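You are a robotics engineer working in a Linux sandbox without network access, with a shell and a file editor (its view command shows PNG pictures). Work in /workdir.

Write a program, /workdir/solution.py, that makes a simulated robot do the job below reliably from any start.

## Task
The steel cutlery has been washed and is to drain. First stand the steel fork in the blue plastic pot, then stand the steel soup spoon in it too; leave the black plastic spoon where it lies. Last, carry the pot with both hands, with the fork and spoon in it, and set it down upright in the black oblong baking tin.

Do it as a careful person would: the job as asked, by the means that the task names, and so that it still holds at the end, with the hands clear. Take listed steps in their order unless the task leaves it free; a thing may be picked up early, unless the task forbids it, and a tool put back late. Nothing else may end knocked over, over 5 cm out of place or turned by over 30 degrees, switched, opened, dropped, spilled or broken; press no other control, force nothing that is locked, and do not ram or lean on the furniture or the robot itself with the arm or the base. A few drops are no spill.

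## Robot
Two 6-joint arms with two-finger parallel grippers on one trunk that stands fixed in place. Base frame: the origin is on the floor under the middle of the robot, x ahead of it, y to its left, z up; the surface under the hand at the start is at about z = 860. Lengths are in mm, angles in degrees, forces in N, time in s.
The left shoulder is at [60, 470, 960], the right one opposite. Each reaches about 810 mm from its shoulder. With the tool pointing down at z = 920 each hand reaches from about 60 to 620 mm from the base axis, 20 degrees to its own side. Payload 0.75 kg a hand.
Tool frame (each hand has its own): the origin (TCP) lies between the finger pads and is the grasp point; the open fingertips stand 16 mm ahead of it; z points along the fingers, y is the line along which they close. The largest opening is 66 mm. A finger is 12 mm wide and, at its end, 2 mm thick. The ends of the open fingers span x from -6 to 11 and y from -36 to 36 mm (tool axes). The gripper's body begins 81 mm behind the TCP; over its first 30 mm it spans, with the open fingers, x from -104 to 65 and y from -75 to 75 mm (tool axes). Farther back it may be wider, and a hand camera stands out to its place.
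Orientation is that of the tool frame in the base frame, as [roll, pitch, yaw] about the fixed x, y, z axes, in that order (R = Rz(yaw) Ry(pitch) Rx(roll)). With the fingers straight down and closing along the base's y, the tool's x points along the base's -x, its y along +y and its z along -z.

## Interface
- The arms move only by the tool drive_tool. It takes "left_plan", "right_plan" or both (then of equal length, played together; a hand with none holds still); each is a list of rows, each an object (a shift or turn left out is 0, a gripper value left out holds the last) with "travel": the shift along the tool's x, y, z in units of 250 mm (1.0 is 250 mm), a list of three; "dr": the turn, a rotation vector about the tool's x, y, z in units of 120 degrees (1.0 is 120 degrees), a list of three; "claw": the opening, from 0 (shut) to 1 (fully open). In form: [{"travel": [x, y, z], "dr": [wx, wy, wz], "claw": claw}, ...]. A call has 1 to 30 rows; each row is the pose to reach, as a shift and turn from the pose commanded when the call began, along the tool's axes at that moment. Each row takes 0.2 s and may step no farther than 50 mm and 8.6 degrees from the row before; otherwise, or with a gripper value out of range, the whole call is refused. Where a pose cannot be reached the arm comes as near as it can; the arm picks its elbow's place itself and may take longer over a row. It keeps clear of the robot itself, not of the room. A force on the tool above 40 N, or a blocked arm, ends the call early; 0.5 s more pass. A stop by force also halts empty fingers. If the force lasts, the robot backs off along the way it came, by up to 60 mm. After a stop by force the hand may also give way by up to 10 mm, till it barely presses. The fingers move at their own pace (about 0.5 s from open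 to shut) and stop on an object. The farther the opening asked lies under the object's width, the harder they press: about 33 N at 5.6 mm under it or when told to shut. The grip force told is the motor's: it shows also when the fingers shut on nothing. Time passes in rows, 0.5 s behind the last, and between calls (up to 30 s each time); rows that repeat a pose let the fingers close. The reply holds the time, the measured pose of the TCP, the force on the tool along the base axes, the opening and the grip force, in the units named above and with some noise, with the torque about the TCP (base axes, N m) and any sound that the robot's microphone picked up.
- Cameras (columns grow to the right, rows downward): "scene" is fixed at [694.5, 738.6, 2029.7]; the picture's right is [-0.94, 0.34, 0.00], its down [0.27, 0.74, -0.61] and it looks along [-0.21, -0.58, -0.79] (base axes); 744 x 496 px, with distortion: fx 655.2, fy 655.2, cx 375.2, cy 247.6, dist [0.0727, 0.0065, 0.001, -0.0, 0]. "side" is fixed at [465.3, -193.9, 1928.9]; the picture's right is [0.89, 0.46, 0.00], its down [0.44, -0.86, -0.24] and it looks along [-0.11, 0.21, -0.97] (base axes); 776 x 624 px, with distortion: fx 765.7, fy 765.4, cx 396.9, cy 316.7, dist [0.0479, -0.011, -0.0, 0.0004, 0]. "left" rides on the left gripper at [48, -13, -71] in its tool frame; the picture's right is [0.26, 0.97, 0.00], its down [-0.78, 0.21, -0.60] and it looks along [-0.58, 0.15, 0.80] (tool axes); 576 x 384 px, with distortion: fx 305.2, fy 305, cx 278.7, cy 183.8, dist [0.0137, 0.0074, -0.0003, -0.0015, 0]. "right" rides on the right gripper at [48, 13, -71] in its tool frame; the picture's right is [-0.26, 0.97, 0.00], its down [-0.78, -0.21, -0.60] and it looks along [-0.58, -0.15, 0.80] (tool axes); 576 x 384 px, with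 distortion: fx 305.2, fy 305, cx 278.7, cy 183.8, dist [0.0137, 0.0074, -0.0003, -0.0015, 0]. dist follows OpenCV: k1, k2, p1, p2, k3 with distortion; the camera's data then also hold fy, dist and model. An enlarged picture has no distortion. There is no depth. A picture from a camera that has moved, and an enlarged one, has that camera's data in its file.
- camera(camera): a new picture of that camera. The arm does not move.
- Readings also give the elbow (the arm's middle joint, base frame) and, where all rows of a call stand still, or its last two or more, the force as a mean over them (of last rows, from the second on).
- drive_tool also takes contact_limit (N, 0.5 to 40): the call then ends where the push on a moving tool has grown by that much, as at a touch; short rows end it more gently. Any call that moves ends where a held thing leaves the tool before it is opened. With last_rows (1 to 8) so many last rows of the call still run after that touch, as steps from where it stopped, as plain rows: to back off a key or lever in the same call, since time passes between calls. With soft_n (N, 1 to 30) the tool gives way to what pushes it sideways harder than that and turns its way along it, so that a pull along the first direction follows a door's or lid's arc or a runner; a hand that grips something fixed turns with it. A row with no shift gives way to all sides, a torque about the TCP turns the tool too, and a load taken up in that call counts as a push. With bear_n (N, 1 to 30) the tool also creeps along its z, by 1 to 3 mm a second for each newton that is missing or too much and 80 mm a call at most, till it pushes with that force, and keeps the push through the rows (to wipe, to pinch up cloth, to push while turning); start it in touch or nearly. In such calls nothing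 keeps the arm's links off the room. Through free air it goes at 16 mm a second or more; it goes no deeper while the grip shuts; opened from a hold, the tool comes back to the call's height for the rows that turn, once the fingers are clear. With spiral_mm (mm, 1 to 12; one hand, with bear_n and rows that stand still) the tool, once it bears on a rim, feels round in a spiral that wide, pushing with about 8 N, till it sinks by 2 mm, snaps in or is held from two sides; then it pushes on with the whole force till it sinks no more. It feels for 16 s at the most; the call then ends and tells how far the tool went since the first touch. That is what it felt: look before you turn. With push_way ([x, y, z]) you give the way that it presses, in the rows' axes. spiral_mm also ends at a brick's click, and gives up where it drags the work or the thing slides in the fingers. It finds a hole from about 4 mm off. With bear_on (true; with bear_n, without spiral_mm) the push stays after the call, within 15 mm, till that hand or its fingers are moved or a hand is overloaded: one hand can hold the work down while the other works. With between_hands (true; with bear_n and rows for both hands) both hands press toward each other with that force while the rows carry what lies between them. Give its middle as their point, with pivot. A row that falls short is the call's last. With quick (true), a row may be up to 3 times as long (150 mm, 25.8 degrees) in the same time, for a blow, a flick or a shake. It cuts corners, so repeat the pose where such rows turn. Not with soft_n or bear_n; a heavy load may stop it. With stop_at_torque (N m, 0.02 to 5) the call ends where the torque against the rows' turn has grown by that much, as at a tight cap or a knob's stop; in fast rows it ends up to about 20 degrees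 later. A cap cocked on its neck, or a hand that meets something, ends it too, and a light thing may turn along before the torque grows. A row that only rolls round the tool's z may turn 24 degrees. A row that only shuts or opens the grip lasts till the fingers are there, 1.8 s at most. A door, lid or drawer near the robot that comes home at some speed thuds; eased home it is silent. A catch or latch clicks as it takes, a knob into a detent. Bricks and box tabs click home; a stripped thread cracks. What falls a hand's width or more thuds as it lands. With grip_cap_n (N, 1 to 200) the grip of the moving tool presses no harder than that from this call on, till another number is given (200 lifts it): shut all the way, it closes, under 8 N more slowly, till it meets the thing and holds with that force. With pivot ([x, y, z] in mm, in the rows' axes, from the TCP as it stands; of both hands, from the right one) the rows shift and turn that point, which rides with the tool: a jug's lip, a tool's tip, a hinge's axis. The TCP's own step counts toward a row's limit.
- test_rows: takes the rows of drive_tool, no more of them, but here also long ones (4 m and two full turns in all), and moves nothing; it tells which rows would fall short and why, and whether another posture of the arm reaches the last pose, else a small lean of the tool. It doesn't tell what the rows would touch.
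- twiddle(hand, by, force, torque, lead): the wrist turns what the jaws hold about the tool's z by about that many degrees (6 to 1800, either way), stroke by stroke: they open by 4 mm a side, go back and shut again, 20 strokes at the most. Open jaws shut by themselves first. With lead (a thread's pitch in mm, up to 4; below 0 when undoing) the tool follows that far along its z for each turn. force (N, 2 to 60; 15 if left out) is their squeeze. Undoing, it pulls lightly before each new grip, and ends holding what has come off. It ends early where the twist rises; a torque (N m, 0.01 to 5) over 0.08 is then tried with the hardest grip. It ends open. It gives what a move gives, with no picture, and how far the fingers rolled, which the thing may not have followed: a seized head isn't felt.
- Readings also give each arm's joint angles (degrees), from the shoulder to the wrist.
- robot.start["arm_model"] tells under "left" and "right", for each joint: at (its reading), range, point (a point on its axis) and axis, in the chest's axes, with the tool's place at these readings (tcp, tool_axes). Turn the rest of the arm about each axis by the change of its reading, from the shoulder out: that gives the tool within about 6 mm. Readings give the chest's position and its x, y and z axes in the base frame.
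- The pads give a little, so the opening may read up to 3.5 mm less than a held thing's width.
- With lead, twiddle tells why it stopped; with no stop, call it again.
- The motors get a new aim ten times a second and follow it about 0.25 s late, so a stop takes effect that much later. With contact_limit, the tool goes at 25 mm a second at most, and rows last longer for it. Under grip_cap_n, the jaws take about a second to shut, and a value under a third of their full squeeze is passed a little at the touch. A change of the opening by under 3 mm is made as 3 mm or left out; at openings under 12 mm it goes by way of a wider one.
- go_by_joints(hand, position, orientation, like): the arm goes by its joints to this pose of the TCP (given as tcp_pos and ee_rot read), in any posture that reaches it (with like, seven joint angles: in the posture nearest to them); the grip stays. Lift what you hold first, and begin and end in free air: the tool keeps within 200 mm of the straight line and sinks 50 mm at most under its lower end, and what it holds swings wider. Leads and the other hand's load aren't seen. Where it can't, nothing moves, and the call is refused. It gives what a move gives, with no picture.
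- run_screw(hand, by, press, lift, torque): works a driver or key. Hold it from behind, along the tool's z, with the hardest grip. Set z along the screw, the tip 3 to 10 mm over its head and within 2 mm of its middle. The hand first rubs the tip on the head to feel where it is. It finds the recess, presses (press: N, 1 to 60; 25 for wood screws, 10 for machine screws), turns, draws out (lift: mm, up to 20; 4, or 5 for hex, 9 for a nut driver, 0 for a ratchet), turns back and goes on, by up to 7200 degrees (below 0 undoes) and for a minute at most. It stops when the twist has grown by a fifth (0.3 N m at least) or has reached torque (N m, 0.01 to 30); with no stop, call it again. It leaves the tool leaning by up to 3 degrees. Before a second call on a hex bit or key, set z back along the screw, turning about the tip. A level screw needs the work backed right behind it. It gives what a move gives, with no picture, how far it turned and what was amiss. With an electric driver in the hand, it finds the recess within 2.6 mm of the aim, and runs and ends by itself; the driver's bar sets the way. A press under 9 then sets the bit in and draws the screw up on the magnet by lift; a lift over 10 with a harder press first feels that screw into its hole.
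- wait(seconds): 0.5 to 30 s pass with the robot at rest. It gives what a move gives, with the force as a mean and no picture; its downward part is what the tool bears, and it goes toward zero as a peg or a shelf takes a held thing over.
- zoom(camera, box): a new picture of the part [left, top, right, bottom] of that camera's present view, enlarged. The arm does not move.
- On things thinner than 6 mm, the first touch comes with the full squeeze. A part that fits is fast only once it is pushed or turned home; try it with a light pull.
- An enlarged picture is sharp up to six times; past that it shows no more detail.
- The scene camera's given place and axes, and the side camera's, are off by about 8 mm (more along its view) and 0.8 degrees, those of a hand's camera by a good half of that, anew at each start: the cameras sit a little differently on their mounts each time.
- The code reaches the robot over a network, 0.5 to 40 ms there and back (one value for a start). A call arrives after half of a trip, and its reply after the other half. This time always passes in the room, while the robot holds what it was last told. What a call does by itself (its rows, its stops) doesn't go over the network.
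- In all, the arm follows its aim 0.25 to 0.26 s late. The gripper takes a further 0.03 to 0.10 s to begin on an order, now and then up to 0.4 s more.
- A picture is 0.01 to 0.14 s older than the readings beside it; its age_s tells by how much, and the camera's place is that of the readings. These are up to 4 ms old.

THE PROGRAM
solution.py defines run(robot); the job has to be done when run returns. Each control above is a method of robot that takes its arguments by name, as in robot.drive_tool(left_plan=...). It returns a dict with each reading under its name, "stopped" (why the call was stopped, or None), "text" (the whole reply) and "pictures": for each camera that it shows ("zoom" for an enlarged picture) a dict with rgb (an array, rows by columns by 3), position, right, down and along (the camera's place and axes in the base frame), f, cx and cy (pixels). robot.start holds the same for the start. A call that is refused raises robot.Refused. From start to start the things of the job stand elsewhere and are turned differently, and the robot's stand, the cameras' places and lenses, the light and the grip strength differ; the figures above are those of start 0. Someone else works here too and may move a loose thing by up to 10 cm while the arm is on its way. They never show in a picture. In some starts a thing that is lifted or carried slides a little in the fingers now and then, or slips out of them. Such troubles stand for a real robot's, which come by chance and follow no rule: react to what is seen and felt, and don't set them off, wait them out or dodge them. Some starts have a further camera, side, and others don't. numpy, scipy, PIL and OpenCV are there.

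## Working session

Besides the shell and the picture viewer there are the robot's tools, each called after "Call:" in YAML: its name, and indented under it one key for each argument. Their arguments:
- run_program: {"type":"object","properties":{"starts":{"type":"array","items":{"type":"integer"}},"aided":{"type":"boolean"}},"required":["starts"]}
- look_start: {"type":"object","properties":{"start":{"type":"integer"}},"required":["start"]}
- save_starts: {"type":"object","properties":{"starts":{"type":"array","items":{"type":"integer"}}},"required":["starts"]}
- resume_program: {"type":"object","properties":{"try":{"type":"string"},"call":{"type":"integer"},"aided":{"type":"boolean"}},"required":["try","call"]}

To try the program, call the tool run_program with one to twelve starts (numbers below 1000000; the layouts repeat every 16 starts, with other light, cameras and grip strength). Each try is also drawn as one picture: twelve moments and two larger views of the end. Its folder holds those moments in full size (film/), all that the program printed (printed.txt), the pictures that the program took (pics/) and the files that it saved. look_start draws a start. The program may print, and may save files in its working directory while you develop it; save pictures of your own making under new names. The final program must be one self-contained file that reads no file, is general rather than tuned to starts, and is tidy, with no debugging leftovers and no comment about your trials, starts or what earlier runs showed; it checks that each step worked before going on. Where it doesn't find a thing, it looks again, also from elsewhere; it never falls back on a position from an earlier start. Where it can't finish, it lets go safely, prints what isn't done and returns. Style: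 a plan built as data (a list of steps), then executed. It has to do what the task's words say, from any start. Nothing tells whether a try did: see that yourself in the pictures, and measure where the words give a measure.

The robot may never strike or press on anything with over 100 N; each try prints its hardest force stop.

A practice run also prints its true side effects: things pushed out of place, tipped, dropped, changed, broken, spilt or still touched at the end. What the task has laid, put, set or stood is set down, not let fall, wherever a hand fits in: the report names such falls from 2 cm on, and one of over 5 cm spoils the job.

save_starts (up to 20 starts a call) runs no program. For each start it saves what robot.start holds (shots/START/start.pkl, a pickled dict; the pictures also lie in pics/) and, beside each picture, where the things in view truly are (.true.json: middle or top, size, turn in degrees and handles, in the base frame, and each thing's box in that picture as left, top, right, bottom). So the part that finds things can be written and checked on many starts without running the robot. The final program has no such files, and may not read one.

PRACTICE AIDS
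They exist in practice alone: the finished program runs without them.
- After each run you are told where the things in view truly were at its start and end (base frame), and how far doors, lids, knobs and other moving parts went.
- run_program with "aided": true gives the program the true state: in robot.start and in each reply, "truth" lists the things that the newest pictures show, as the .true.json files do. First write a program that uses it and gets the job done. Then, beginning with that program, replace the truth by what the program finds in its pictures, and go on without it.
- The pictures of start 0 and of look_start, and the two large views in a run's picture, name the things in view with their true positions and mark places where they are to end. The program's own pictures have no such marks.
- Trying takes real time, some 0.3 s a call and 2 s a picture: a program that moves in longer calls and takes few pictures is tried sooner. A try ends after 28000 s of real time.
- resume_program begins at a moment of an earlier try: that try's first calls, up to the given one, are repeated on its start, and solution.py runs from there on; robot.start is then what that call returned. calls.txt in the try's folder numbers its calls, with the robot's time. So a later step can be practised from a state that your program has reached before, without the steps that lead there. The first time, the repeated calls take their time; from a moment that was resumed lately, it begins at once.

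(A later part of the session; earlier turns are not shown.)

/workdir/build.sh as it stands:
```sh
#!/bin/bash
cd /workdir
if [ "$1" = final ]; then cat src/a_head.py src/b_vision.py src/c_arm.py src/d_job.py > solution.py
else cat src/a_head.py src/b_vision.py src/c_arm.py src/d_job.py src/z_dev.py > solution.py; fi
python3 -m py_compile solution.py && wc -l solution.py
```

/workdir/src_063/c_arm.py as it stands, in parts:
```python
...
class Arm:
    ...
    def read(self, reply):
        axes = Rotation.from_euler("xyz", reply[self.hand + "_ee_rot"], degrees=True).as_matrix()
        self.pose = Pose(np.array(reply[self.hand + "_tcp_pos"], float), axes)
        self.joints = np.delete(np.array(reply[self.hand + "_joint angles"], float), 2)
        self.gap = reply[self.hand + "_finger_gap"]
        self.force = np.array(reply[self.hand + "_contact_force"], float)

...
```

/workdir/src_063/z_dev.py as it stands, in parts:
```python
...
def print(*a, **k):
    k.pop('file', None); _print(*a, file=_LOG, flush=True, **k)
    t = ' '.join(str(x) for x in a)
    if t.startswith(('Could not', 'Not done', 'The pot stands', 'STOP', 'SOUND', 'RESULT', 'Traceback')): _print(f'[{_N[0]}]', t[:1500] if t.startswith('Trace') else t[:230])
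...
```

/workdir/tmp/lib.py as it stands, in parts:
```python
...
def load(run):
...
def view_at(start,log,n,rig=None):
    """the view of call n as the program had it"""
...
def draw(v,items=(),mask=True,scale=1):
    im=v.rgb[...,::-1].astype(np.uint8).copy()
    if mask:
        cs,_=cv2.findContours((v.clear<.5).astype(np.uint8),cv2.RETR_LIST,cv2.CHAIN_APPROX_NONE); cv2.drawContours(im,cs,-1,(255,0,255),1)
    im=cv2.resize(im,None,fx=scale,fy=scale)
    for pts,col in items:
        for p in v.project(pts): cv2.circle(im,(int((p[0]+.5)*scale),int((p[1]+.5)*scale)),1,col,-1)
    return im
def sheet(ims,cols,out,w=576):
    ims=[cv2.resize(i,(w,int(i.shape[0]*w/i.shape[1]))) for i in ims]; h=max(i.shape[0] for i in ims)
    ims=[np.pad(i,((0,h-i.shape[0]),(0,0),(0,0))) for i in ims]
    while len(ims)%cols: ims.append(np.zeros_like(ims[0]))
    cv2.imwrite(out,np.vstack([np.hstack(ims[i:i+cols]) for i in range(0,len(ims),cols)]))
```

```bash
cd /workdir && cat runs/064_start141/printed.txt | head -40; head -60 runs/064_start141/trace.txt; cat tmp/lib.py
```

```text
[17] Could not pick up the fork: the fork is no longer under the hand.
[34] Could not pick up the fork: the fork is no longer under the hand.
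[301] The pot stands in the tin with the fork and the spoon in it.
== pick up the fork
[1] t=7.0 travel<park<survey l n=30 p=[ 120.3  329.9 1074.2] d=[ 0.3 -0.1 -0.8] dR=[ 0.4 -0.1  0.4] F=[3.7, -6.8, 7.6] gap=66.0 g=0.1
[2] t=7.7 travel<park<survey l n=1 p=[ 120.3  330.  1074.1] d=[ 0.3  0.  -0.9] dR=[ 0.4 -0.1  0.4] F=[4.5, -6.0, 5.8] gap=66.0 g=0.1
[4] t=14.9 travel<park<survey r n=30 p=[ 121.6 -326.1 1078. ] d=[1.6 3.9 3. ] dR=[-0.5  0.2 -1.1] F=[3.6, 7.6, 7.7] gap=66.0 g=0.2
[5] t=16.1 travel<park<survey r n=3 p=[ 120.1 -329.  1075.5] d=[0.1 1.  0.5] dR=[-0.5  0.2 -0.1] F=[3.5, 7.1, 7.9] gap=66.0 g=0.0
   [8] best_of find_pot 1.00/0.68 [] -> <[362.8  48.3 859.8] h-0 t0.0>
   [8] find_pot  [] -> <[362.8  48.3 859.8] h-0 t0.0>
   [9] recognise  ['fork'] -> None
   [10] recognise  ['fork'] -> <[203.1 130.9 853.8] h11 t2.9>
   [10] survey  [] -> {pot: <[362.8  48.3 859.8] h-0 t0.0>, tin: <[607.2  41.6 860. ] h87 t0.0>, fork: <[208.6 136.4 865. ] h11 t0.0>}
   [10] choose_grasp  [] -> Grasp(left s42 a10)
[11] t=22.8 travel<look_from_above<home_in l n=18 p=[ 179.   130.3 1026.2] d=[-0.3 -0.3  0.2] dR=[-0.1 -0.1 -0.1] F=[-3.2, 12.5, -4.4] gap=66.0 g=0.1
   [12] best_of pot_near 0.36/1.00 0.36/1.00 0.36/0.93 [] -> <[359.1  59.3 865.6] h0 t2.6>
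   [12] recognise  ['fork'] -> <[208.5 153.2 867.7] h9 t2.0>
   [12] choose_grasp  [] -> Grasp(left s42 a10)
[15] t=26.3 move<settle<home_in l n=9 p=[198.6 150.  927.3] d=[-0.8 -1.8  0.9] dR=[-0.2  0.2 -0.1] F=[2.3, -1.2, 5.7] gap=36.0 g=0.0
[16] t=27.4 move<settle<home_in l n=3 p=[199.1 152.  927.2] d=[-1.1 -1.5  1.7] dR=[-0.4  0.  -0.1] F=[3.3, -14.1, -0.3] gap=36.0 g=0.1
   [17] best_of home_in 0.98/0.10 1.00/0.14 1.00/0.00 1.00/0.00 0.70/0.31 1.00/0.00 0.94/0.07 1.00/0.09 1.00/0.00 [] -> None
Could not pick up the fork: the fork is no longer under the hand.
== pick up the fork
[18] t=30.1 move<rise<park l n=8 p=[ 199.   155.3 1059.2] d=[-1.2  1.8 -0.8] dR=[-0.3 -0.   0.1] F=[0.2, -1.4, -7.4] gap=36.0 g=0.0
[19] t=34.7 travel<park<survey l n=20 p=[ 120.6  330.2 1076.6] d=[0.6 0.2 1.6] dR=[-0.1 -0.   0.3] F=[1.5, -8.5, 5.4] gap=36.0 g=0.0
   [22] best_of find_pot 1.00/0.98 [] -> <[356.2  45.9 859.9] h0 t0.1>
   [22] find_pot  [] -> <[356.2  45.9 859.9] h0 t0.1>
   [23] recognise  ['fork'] -> None
   [24] recognise  ['fork'] -> <[265.1 134.9 852.4] h9 t4.5>
   [24] survey  [] -> {pot: <[356.2  45.9 859.9] h0 t0.1>, tin: <[603.3  34.4 860. ] h86 t0.0>, fork: <[267.4 130.3 865. ] h9 t0.0>}
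   [24] choose_grasp  [] -> Grasp(left s35 a30)
[25] t=42.6 travel<look_from_above<home_in l n=20 p=[ 231.   124.  1046.6] d=[ 0.1 -0.9  0.6] dR=[-0.1 -0.  -0. ] F=[-6.5, 9.3, -3.9] gap=66.0 g=0.2
   [26] best_of pot_near 0.44/0.93 0.44/0.93 0.44/0.93 [] -> <[360.6  62.7 860.6] h0 t2.1>
   [26] recognise  ['fork'] -> <[273.9 151.8 863.5] h9 t3.6>
   [26] choose_grasp  [] -> Grasp(left s35 a30)
[29] t=46.8 move<settle<home_in l n=11 p=[257.6 149.5 923.5] d=[-0.3  0.2  0.6] dR=[-0.3  0.1  0. ] F=[-0.4, -1.5, 5.9] gap=36.0 g=0.0
   [30] best_of home_in 0.90/0.96 0.90/0.96 1.00/0.20 0.89/0.84 0.90/0.88 1.00/0.15 0.92/0.89 0.93/0.89 1.00/0.18 [] -> <[272.7 143.1 862.3] h8 t2.9>
[33] t=49.5 move<settle<home_in l n=7 p=[302.4 147.2 894.6] d=[ 0.3 -0.1 -0.5] dR=[-0.4  0.  -0. ] F=[0.5, 0.3, 3.5] gap=36.0 g=0.0
   [34] best_of home_in 0.97/0.66 0.97/0.65 1.00/0.18 0.97/0.66 0.97/0.66 0.96/0.18 0.97/0.66 0.97/0.67 1.00/0.18 [] -> None
Could not pick up the fork: the fork is no longer under the hand.
== pick up the fork
[35] t=52.6 move<rise<park l n=9 p=[ 300.5  147.9 1061.5] d=[-1.6  0.6  1.5] dR=[-0.2  0.3  0.1] F=[0.9, -0.3, -7.2] gap=36.0 g=0.1
[36] t=58.1 travel<park<survey l n=25 p=[ 119.8  329.1 1074.8] d=[-0.2 -0.9 -0.2] dR=[-0.1 -0.1  0.3] F=[1.4, -8.7, 6.0] gap=36.0 g=0.0
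   [39] best_of find_pot 1.00/0.69 [] -> <[362.9  48.3 859.8] h0 t0.0>
   [39] find_pot  [] -> <[362.9  48.3 859.8] h0 t0.0>
   [40] recognise  ['fork'] -> None
   [41] recognise  ['fork'] -> <[268.4 126.4 852.1] h11 t3.2>
   [41] survey  [] -> {pot: <[362.9  48.3 859.8] h0 t0.0>, tin: <[607.2  41.6 860. ] h87 t0.0>, fork: <[273.6 132.8 865. ] h11 t0.0>}
   [41] choose_grasp  [] -> Grasp(left s28 a30)
[42] t=66.2 travel<look_from_above<home_in l n=20 p=[ 230.2  123.9 1065.7] d=[-0.3 -0.5 -0.3] dR=[-0.3  0.1 -0.1] F=[-4.0, 9.6, -3.8] gap=66.0 g=0.1
   [43] best_of pot_near 0.44/0.96 0.44/0.96 0.44/0.96 [] -> <[362.6  65.  856.7] h0 t4.0>
   [43] recognise  ['fork'] -> <[273.6 152.7 865.2] h9 t1.9>
   [43] choose_grasp  [] -> Grasp(left s28 a20)
[46] t=70.4 move<settle<home_in l n=12 p=[251.5 149.9 925.1] d=[0.7 1.  1.8] dR=[-0.2 -0.  -0.2] F=[2.0, -1.5, 6.2] gap=36.0 g=0.0
[47] t=71.5 move<settle<home_in l n=3 p=[250.4 148.8 922.8] d=[0.4 0.9 1.3] dR=[-0.1 -0.  -0.1] F=[0.8, 0.7, 4.3] gap=36.0 g=0.0
   [48] best_of home_in 1.00/0.25 0.88/0.93 1.00/0.14 1.00/0.22 0.91/0.88 1.00/0.15 1.00/0.20 0.90/0.90 1.00/0.12 [] -> <[268.4 141.7 870.2] h8 t0.6>
[51] t=73.7 move<settle<home_in l n=6 p=[293.4 144.3 901.7] d=[-0.1 -1.2  0.4] dR=[-0.3 -0.   0. ] F=[-0.6, -0.5, 6.0] gap=36.0 g=0.1
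   [52] best_of home_in 1.00/0.94 1.00/0.94 1.00/0.23 1.00/0.94 1.00/0.94 1.00/0.21 1.00/0.95 1.00/0.95 1.00/0.21 [] -> <[272.  141.2 865. ] h9 t2.7>
[53] t=75.8 move<pick_up l n=6 p=[296.5 145.9 886.9] d=[-0.8 -0.3  0.2] dR=[-0.2 -0.2 -0.1] F=[0.2, -1.6, 6.3] gap=27.0 g=0.0
[54] t=76.8 move<lower_to_touch<pick_up l n=2 p=[296.8 145.8 885.7] d=[-0.5 -0.4  0.6] dR=[-0.2 -0.2 -0.1] F=[0.0, -2.7, 6.3] gap=27.0 g=0.2
[55] t=77.7 move<lower_to_touch<pick_up l n=2 p=[296.9 146.  883.5] d=[-0.4 -0.2 -0. ] dR=[-0.2 -0.2 -0.1] F=[-1.8, -0.2, 6.3] gap=27.0 g=0.1
[56] t=78.6 move<lower_to_touch<pick_up l n=2 p=[297.1 145.4 882.2] d=[-0.2 -0.8  0.3] dR=[-0.2 -0.2 -0.1] F=[-0.4, -0.5, 5.7] gap=27.0 g=0.0
[57] t=79.5 move<lower_to_touch<pick_up l n=2 p=[297.  145.7 880.8] d=[-0.3 -0.5  0.5] dR=[-0.2 -0.2 -0.1] F=[-2.3, 1.4, 8.1] gap=27.0 g=0.3
import sys,pickle,json,time,glob,os
os.chdir('/workdir')
exec(''.join(open(f'src/{n}.py').read() for n in ('a_head','b_vision','c_arm','d_job')))
np.set_printoptions(precision=1,suppress=True,linewidth=190)
def load(run):
    d=f'runs/{run}'; start,log=pickle.load(open(d+'/log.pkl','rb'))
    files=sorted(glob.glob(d+'/pics/*.png'),key=lambda f:int(os.path.basename(f).split('_')[0]))
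    rd=lambda f: cv2.imread(f)[...,::-1].copy()
    for c,p in start['pictures'].items(): p['rgb']=rd(f'{d}/pics/000_{c}.png')
    files=[f for f in files if not os.path.basename(f).startswith('000_')]
    i=0
    for n,k,r in log:
        if isinstance(r,dict) and r.get('pictures'):
            for c,p in r['pictures'].items():
                assert files[i].endswith(c+'.png'),(files[i],c); p['rgb']=rd(files[i]); p['file']=files[i]; i+=1
    return start,[None]+log
class FR:
    class Refused(Exception): pass
    def __init__(s,start): s.start=start
def view_at(start,log,n,rig=None):
    """the view of call n as the program had it"""
    rig=rig or Rig(FR(start)); v=None
    for name,k,r in log[1:n+1]:
        if not isinstance(r,dict): continue
        if 'left_tcp_pos' in r:
            for a in rig.arms.values(): a.read(r)
        if name=='camera' and k['camera'] in HANDS and (len(rig.mount_errors[k['camera']])<5 or r is log[n][2]): v=rig.hand_view(rig.arms[k['camera']],r['pictures'][k['camera']])
    name,k,r=log[n]
    if not(name=='camera' and k['camera'] in HANDS): v=View(list(r['pictures'].values())[0])
    return v,rig
def truth_at(start,log,n):
    t={}
    for r in [start]+[x[2] for x in log[1:n+1]]:
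        if isinstance(r,dict):
            for th in r.get('truth') or []: t[th['name']]=th
    return t
def draw(v,items=(),mask=True,scale=1):
    im=v.rgb[...,::-1].astype(np.uint8).copy()
    if mask:
        cs,_=cv2.findContours((v.clear<.5).astype(np.uint8),cv2.RETR_LIST,cv2.CHAIN_APPROX_NONE); cv2.drawContours(im,cs,-1,(255,0,255),1)
    im=cv2.resize(im,None,fx=scale,fy=scale)
    for pts,col in items:
        for p in v.project(pts): cv2.circle(im,(int((p[0]+.5)*scale),int((p[1]+.5)*scale)),1,col,-1)
    return im
def sheet(ims,cols,out,w=576):
    ims=[cv2.resize(i,(w,int(i.shape[0]*w/i.shape[1]))) for i in ims]; h=max(i.shape[0] for i in ims)
    ims=[np.pad(i,((0,h-i.shape[0]),(0,0),(0,0))) for i in ims]
    while len(ims)%cols: ims.append(np.zeros_like(ims[0]))
    cv2.imwrite(out,np.vstack([np.hstack(ims[i:i+cols]) for i in range(0,len(ims),cols)]))
```

```bash
cd /workdir && cat > tmp/chk141.py <<'E'
exec(open('/workdir/tmp/lib.py').read())
import re
ims=[]
for run in ('064_start141','064_start146','064_start114','064_start151'):
    start,log=load(run)
    for m in re.finditer(r'\[(\d+)\] best_of home_in (.*) \[\] -> None',open(f'runs/{run}/trace.txt').read()):
        n=int(m.group(1)); print(run,n,m.group(2))
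        v,rig=view_at(start,log,n)
        ims.append(draw(v))
sheet(ims,3,'tmp/chk.png')
E
python3 tmp/chk141.py
```

```text
064_start141 17 0.98/0.10 1.00/0.14 1.00/0.00 1.00/0.00 0.70/0.31 1.00/0.00 0.94/0.07 1.00/0.09 1.00/0.00
064_start141 34 0.97/0.66 0.97/0.65 1.00/0.18 0.97/0.66 0.97/0.66 0.96/0.18 0.97/0.66 0.97/0.67 1.00/0.18
064_start146 19 0.94/0.23 0.86/0.36 0.92/0.12 0.92/0.23 0.85/0.37 0.91/0.11 0.96/0.23 0.88/0.37 0.94/0.11
064_start114 14 1.00/0.00 0.88/0.00 1.00/0.00 1.00/0.00 0.90/0.00 1.00/0.00 1.00/0.00 0.88/0.00 1.00/0.00
064_start151 21 1.00/0.23 1.00/0.00 1.00/0.44 1.00/0.21 1.00/0.05 1.00/0.43 1.00/0.18 1.00/0.05 1.00/0.37
```

View /workdir/tmp/chk.png

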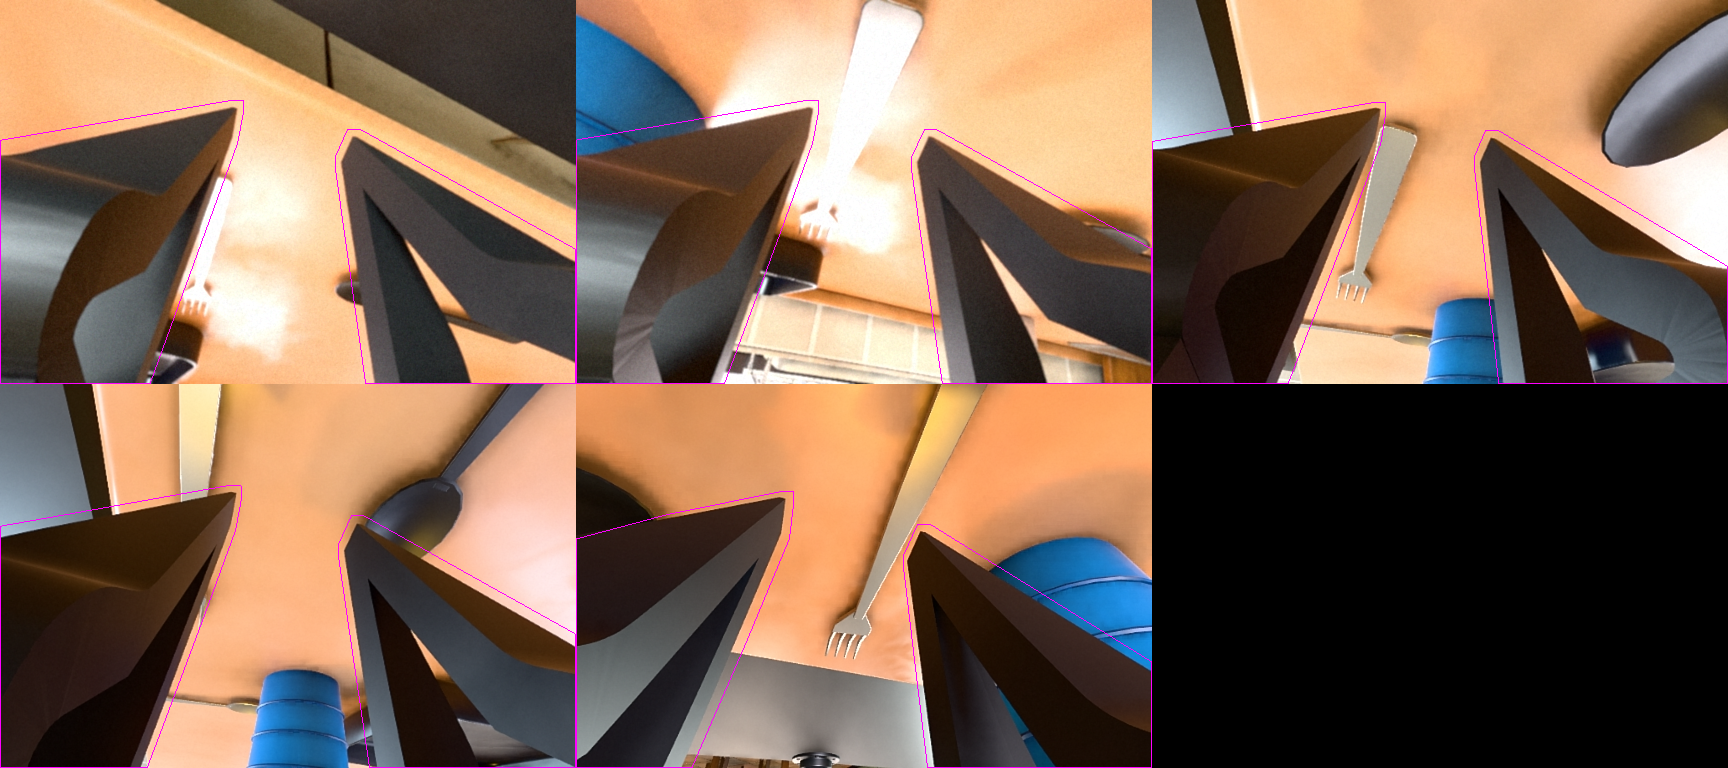

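```bash
cd /workdir && cp -r src src_064 && ./build.sh final && cp solution.py tmp/final_065.py && grep -n -i -E "truth|trace|pickle|open\(|start [0-9]|debug" solution.py; python3 -m pyflakes solution.py 2>/dev/null
```

```text
1925 solution.py
```

Call:
run_program:
  starts: [4001,4002,4003,4004,4005,4006,4007,4008,4009,4010,4011,4012]
  aided: false

```text
start 4001: the program ran to its end; ended at 330 s after 285 calls; force stops 0; side effects: none; picture: runs/065_start4001/film.png
truly, at the start (base frame, mm): fork middle [273.0, 229.0, 863.0], turned 102.0 degrees; cutlery pot middle [374.0, 100.0, 918.0], turned -90.0 degrees; soup spoon middle [275.0, -124.0, 863.0], turned -107.0 degrees; pie tin middle [620.0, 81.0, 877.0], turned 101.0 degrees; salad spoon middle [344.0, 400.0, 863.0], turned -90.0 degrees
truly, at the end (base frame, mm): fork middle [589.0, 47.0, 946.0], turned 159.0 degrees; cutlery pot middle [569.0, 48.0, 922.0], turned -90.0 degrees; soup spoon middle [585.0, 34.0, 947.0], turned 166.0 degrees; pie tin middle [620.0, 81.0, 877.0], turned 101.0 degrees; salad spoon middle [344.0, 400.0, 863.0], turned -90.0 degrees
truly, parts that move: utensil drawer slides from 0 (shut) to 351 (open) mm: 0 at the start, 0 to 0 on the way, 0 at the end; cutlery drawer slides from 0 (shut) to 351 (open) mm: 0 at the start, 0 to 0 on the way, 0 at the end
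The pot stands in the tin with the fork and the spoon in it.

start 4002: the program ran to its end; ended at 350 s after 293 calls; force stops 0; side effects: none; picture: runs/065_start4002/film.png
truly, at the start (base frame, mm): fork middle [279.0, 187.0, 863.0], turned -89.0 degrees; cutlery pot middle [376.0, 50.0, 918.0], turned -90.0 degrees; soup spoon middle [276.0, -53.0, 862.0], turned 15.0 degrees; pie tin middle [610.0, 13.0, 877.0], turned 0.0 degrees; salad spoon middle [346.0, 350.0, 863.0], turned -90.0 degrees
truly, at the end (base frame, mm): fork middle [562.0, 32.0, 946.0], turned -173.0 degrees; cutlery pot middle [544.0, 17.0, 922.0], turned -92.0 degrees; soup spoon middle [553.0, 35.0, 946.0], turned -138.0 degrees; pie tin middle [610.0, 13.0, 877.0], turned 0.0 degrees; salad spoon middle [346.0, 350.0, 863.0], turned -90.0 degrees
truly, parts that move: cutlery drawer slides from 0 (shut) to 351 (open) mm: 0 at the start, 0 to 0 on the way, 0 at the end; utensil drawer slides from 0 (shut) to 351 (open) mm: 0 at the start, 0 to 0 on the way, 0 at the end
Could not pick up the spoon: stopped in row 7 (right hand): the held thing left the tool; the commanded pose is now the measured one.
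Could not stand the spoon in the pot: the spoon is not in the hand.
The pot stands in the tin with the fork and the spoon in it.

start 4003: the program ran to its end; ended at 360 s after 300 calls; force stops 0; side effects: none; picture: runs/065_start4003/film.png
truly, at the start (base frame, mm): fork middle [309.0, 127.0, 863.0], turned 104.0 degrees; cutlery pot middle [302.0, -37.0, 918.0], turned -100.0 degrees; soup spoon middle [366.0, -187.0, 863.0], turned -35.0 degrees; pie tin middle [646.0, -33.0, 877.0], turned 78.0 degrees; salad spoon middle [380.0, 300.0, 863.0], turned -90.0 degrees
truly, at the end (base frame, mm): fork middle [614.0, -42.0, 948.0], turned -178.0 degrees; cutlery pot middle [589.0, -41.0, 922.0], turned -102.0 degrees; soup spoon middle [606.0, -44.0, 947.0], turned 177.0 degrees; pie tin middle [646.0, -33.0, 877.0], turned 78.0 degrees; salad spoon middle [380.0, 300.0, 863.0], turned -90.0 degrees
truly, parts that move: utensil drawer slides from 0 (shut) to 351 (open) mm: 0 at the start, 0 to 0 on the way, 0 at the end
The pot stands in the tin with the fork and the spoon in it.

start 4004: the program ran to its end; ended at 340 s after 281 calls; force stops 0; side effects: none; picture: runs/065_start4004/film.png
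truly, at the start (base frame, mm): fork middle [304.0, 112.0, 863.0], turned -4.0 degrees; cutlery pot middle [356.0, 0.0, 918.0], turned -90.0 degrees; soup spoon middle [311.0, -199.0, 863.0], turned -2.0 degrees; pie tin middle [554.0, -65.0, 877.0], turned -95.0 degrees; drinking bottle cap middle [600.0, 460.0, 1077.0], turned -90.0 degrees; mug middle [377.0, 607.0, 905.0], turned -100.0 degrees; salad spoon middle [326.0, 300.0, 863.0], turned -90.0 degrees; drinking bottle middle [600.0, 460.0, 977.0], turned -90.0 degrees; glass middle [500.0, 675.0, 918.0], turned -90.0 degrees; sponge middle [345.0, 795.0, 878.0]
truly, at the end (base frame, mm): fork middle [558.0, -68.0, 946.0], turned 146.0 degrees; cutlery pot middle [536.0, -66.0, 922.0], turned -89.0 degrees; soup spoon middle [552.0, -68.0, 947.0], turned -175.0 degrees; pie tin middle [554.0, -65.0, 877.0], turned -95.0 degrees; salad spoon middle [326.0, 300.0, 863.0], turned -90.0 degrees; mug middle [377.0, 607.0, 905.0], turned -100.0 degrees
truly, parts that move: utensil drawer slides from 0 (shut) to 351 (open) mm: 0 at the start, 0 to 0 on the way, 0 at the end; cutlery drawer slides from 0 (shut) to 351 (open) mm: 0 at the start, 0 to 0 on the way, 0 at the end
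Could not stand the fork in the pot: the pot is not under the hand.
The pot stands in the tin with the fork and the spoon in it.

start 4005: the program ran to its end; ended at 328 s after 278 calls; force stops 0; side effects: none; picture: runs/065_start4005/film.png
truly, at the start (base frame, mm): fork middle [364.0, 225.0, 863.0], turned -12.0 degrees; cutlery pot middle [265.0, 132.0, 918.0], turned -4.0 degrees; soup spoon middle [309.0, -162.0, 863.0], turned 174.0 degrees; pie tin middle [571.0, 24.0, 877.0], turned -86.0 degrees; salad spoon middle [324.0, 400.0, 863.0], turned -90.0 degrees
truly, at the end (base frame, mm): fork middle [573.0, 11.0, 945.0], turned 171.0 degrees; cutlery pot middle [551.0, 6.0, 922.0], turned -6.0 degrees; soup spoon middle [560.0, 24.0, 945.0], turned -122.0 degrees; pie tin middle [571.0, 24.0, 877.0], turned -86.0 degrees; salad spoon middle [324.0, 400.0, 863.0], turned -90.0 degrees
truly, parts that move: utensil drawer slides from 0 (shut) to 351 (open) mm: 0 at the start, 0 to 0 on the way, 0 at the end
The pot stands in the tin with the fork and the spoon in it.

start 4006: the program ran to its end; ended at 365 s after 292 calls; force stops 0; side effects: none; picture: runs/065_start4006/film.png
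truly, at the start (base frame, mm): fork middle [258.0, 180.0, 863.0], turned 86.0 degrees; cutlery pot middle [387.0, 50.0, 918.0], turned -90.0 degrees; soup spoon middle [361.0, -145.0, 863.0], turned 75.0 degrees; pie tin middle [575.0, -36.0, 877.0], turned 88.0 degrees; salad spoon middle [357.0, 350.0, 863.0], turned -90.0 degrees
truly, at the end (base frame, mm): fork middle [579.0, -15.0, 946.0], turned 157.0 degrees; cutlery pot middle [557.0, -15.0, 922.0], turned -90.0 degrees; soup spoon middle [572.0, -2.0, 945.0], turned -144.0 degrees; pie tin middle [575.0, -36.0, 877.0], turned 88.0 degrees; salad spoon middle [357.0, 350.0, 863.0], turned -90.0 degrees
truly, parts that move: towel drawer slides from 0 (shut) to 351 (open) mm: 0 at the start, 0 to 0 on the way, 0 at the end
Could not pick up the fork: the fork is no longer under the hand.
The pot stands in the tin with the fork and the spoon in it.

start 4007: the program ran to its end; ended at 330 s after 276 calls; force stops 0; side effects: none; picture: runs/065_start4007/film.png
truly, at the start (base frame, mm): fork middle [281.0, 168.0, 863.0], turned -171.0 degrees; cutlery pot middle [353.0, 50.0, 918.0], turned -90.0 degrees; soup spoon middle [319.0, -172.0, 863.0], turned -15.0 degrees; pie tin middle [596.0, 170.0, 877.0], turned -67.0 degrees; salad spoon middle [323.0, 350.0, 863.0], turned -90.0 degrees; drinking bottle cap middle [600.0, 510.0, 1077.0], turned -90.0 degrees
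truly, at the end (base frame, mm): fork middle [584.0, 108.0, 945.0], turned 159.0 degrees; cutlery pot middle [565.0, 111.0, 922.0], turned -98.0 degrees; soup spoon middle [582.0, 95.0, 948.0], turned 174.0 degrees; pie tin middle [596.0, 170.0, 877.0], turned -67.0 degrees; salad spoon middle [323.0, 350.0, 863.0], turned -90.0 degrees
truly, parts that move: utensil drawer slides from 0 (shut) to 351 (open) mm: 0 at the start, 0 to 0 on the way, 0 at the end; cutlery drawer slides from 0 (shut) to 351 (open) mm: 0 at the start, 0 to 0 on the way, 0 at the end; towel drawer slides from 0 (shut) to 351 (open) mm: 0 at the start, 0 to 0 on the way, 0 at the end
The pot stands in the tin with the fork and the spoon in it.

start 4008: the program ran to its end; ended at 314 s after 273 calls; force stops 0; side effects: none; picture: runs/065_start4008/film.png
truly, at the start (base frame, mm): fork middle [279.0, 193.0, 863.0], turned 173.0 degrees; cutlery pot middle [388.0, 50.0, 918.0], turned -90.0 degrees; soup spoon middle [350.0, -149.0, 863.0], turned 88.0 degrees; pie tin middle [597.0, 175.0, 877.0], turned -88.0 degrees; salad spoon middle [358.0, 350.0, 863.0], turned -90.0 degrees; drinking bottle cap middle [600.0, 510.0, 1077.0], turned -90.0 degrees
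truly, at the end (base frame, mm): fork middle [567.0, 116.0, 947.0], turned 169.0 degrees; cutlery pot middle [548.0, 114.0, 922.0], turned -87.0 degrees; soup spoon middle [553.0, 134.0, 947.0], turned -129.0 degrees; pie tin middle [597.0, 175.0, 877.0], turned -88.0 degrees; salad spoon middle [358.0, 350.0, 863.0], turned -90.0 degrees
truly, parts that move: utensil drawer slides from 0 (shut) to 351 (open) mm: 0 at the start, 0 to 0 on the way, 0 at the end; cutlery drawer slides from 0 (shut) to 351 (open) mm: 0 at the start, 0 to 0 on the way, 0 at the end; towel drawer slides from 0 (shut) to 351 (open) mm: 0 at the start, 0 to 0 on the way, 0 at the end
The pot stands in the tin with the fork and the spoon in it.

start 4009: the program ran to its end; ended at 370 s after 304 calls; force stops 0; side effects: none; picture: runs/065_start4009/film.png
truly, at the start (base frame, mm): fork middle [294.0, 180.0, 863.0], turned -90.0 degrees; cutlery pot middle [387.0, 103.0, 918.0], turned 108.0 degrees; soup spoon middle [369.0, -168.0, 863.0], turned -95.0 degrees; pie tin middle [594.0, 80.0, 877.0], turned -90.0 degrees; salad spoon middle [324.0, 350.0, 863.0], turned -90.0 degrees; drinking bottle cap middle [600.0, 510.0, 1077.0], turned -90.0 degrees
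truly, at the end (base frame, mm): fork middle [593.0, 69.0, 948.0], turned 178.0 degrees; cutlery pot middle [576.0, 63.0, 922.0], turned 108.0 degrees; soup spoon middle [592.0, 66.0, 947.0], turned -151.0 degrees; pie tin middle [594.0, 80.0, 877.0], turned -90.0 degrees; salad spoon middle [324.0, 350.0, 863.0], turned -90.0 degrees
truly, parts that move: cutlery drawer slides from 0 (shut) to 351 (open) mm: 0 at the start, 0 to 0 on the way, 0 at the end; utensil drawer slides from 0 (shut) to 351 (open) mm: 0 at the start, 0 to 0 on the way, 0 at the end
Could not stand the fork in the pot: stopped in row 6 (left hand): the held thing left the tool; the commanded pose is now the measured one.
Could not stand the fork in the pot: the fork is not in the hand.
The pot stands in the tin with the fork and the spoon in it.

start 4010: the program ran to its end; ended at 325 s after 272 calls; force stops 0; side effects: none; picture: runs/065_start4010/film.png
truly, at the start (base frame, mm): fork middle [303.0, 180.0, 863.0], turned -90.0 degrees; cutlery pot middle [386.0, 129.0, 918.0], turned -17.0 degrees; soup spoon middle [427.0, -106.0, 863.0], turned 92.0 degrees; pie tin middle [605.0, 119.0, 877.0], turned -90.0 degrees; salad spoon middle [333.0, 350.0, 863.0], turned -90.0 degrees
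truly, at the end (base frame, mm): fork middle [567.0, 86.0, 945.0], turned 180.0 degrees; cutlery pot middle [548.0, 77.0, 922.0], turned -16.0 degrees; soup spoon middle [567.0, 73.0, 949.0], turned -154.0 degrees; pie tin middle [605.0, 119.0, 877.0], turned -90.0 degrees; salad spoon middle [333.0, 350.0, 863.0], turned -90.0 degrees
truly, parts that move: utensil drawer slides from 0 (shut) to 351 (open) mm: 0 at the start, 0 to 0 on the way, 0 at the end; towel drawer slides from 0 (shut) to 351 (open) mm: 0 at the start, 0 to 0 on the way, 0 at the end
The pot stands in the tin with the fork and the spoon in it.

start 4011: the program ran to its end; ended at 334 s after 275 calls; force stops 0; side effects: none; picture: runs/065_start4011/film.png
truly, at the start (base frame, mm): fork middle [288.0, 234.0, 863.0], turned -28.0 degrees; cutlery pot middle [275.0, 99.0, 918.0], turned 23.0 degrees; soup spoon middle [320.0, -155.0, 863.0], turned 169.0 degrees; pie tin middle [636.0, 95.0, 877.0], turned -88.0 degrees; salad spoon middle [352.0, 400.0, 863.0], turned -90.0 degrees
truly, at the end (base frame, mm): fork middle [599.0, 48.0, 945.0], turned 146.0 degrees; cutlery pot middle [577.0, 52.0, 922.0], turned 6.0 degrees; soup spoon middle [593.0, 65.0, 945.0], turned -149.0 degrees; pie tin middle [636.0, 95.0, 877.0], turned -88.0 degrees; salad spoon middle [352.0, 400.0, 863.0], turned -90.0 degrees
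truly, parts that move: cutlery drawer slides from 0 (shut) to 351 (open) mm: 0 at the start, 0 to 0 on the way, 0 at the end; utensil drawer slides from 0 (shut) to 351 (open) mm: 0 at the start, 0 to 0 on the way, 0 at the end
The pot stands in the tin with the fork and the spoon in it.

start 4012: the program ran to its end; ended at 335 s after 292 calls; force stops 0; side effects: none; picture: runs/065_start4012/film.png
truly, at the start (base frame, mm): fork middle [294.0, 230.0, 863.0], turned -90.0 degrees; cutlery pot middle [381.0, 177.0, 918.0], turned -123.0 degrees; soup spoon middle [271.0, -64.0, 863.0], turned -112.0 degrees; pie tin middle [632.0, 204.0, 877.0], turned -82.0 degrees; salad spoon middle [324.0, 400.0, 863.0], turned -90.0 degrees; drinking bottle cap middle [600.0, 560.0, 1077.0], turned -90.0 degrees; drinking bottle middle [600.0, 560.0, 977.0], turned -90.0 degrees
truly, at the end (base frame, mm): fork middle [615.0, 107.0, 948.0], turned 156.0 degrees; cutlery pot middle [592.0, 115.0, 922.0], turned -137.0 degrees; soup spoon middle [608.0, 111.0, 947.0], turned 162.0 degrees; pie tin middle [632.0, 204.0, 877.0], turned -82.0 degrees; salad spoon middle [324.0, 400.0, 863.0], turned -90.0 degrees
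truly, parts that move: cutlery drawer slides from 0 (shut) to 351 (open) mm: 0 at the start, 0 to 0 on the way, 0 at the end; utensil drawer slides from 0 (shut) to 351 (open) mm: 0 at the start, 0 to 0 on the way, 0 at the end
Could not pick up the fork: the fork is no longer under the hand.
The pot stands in the tin with the fork and the spoon in it.
```

```bash
cd /workdir && python3 tmp/ends.py 065; cat tmp/ends.py
```

```text
import sys,glob,cv2,numpy as np
ims=[]
for d in sorted(glob.glob(f'/workdir/runs/{sys.argv[1]}_*')):
    f=sorted(glob.glob(d+'/pics/*scene.png'))[-1]; g=sorted(glob.glob(d+'/pics/*side.png'))
    im=cv2.imread(f); h,w=im.shape[:2]
    b=im.astype(float); m=((b[...,0]>1.6*b[...,2]+20)&(b[...,0]>120)); m[:int(h*.42)]=0
    n,l,s,c=cv2.connectedComponentsWithStats(m.astype(np.uint8)); k=1+s[1:,4].argmax(); x,y=c[k].astype(int)
    p=np.pad(im,((200,200),(200,200),(0,0)))[y+200-90:y+200+110,x+200-130:x+200+200]
    p=cv2.resize(p,None,fx=1.4,fy=1.4); cv2.putText(p,d.split('start')[-1],(5,20),0,.7,(255,255,255),2); ims.append(p)
while len(ims)%4: ims.append(0*ims[0])
cv2.imwrite('/workdir/tmp/ends.png',np.vstack([np.hstack(ims[i:i+4]) for i in range(0,len(ims),4)]))
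```

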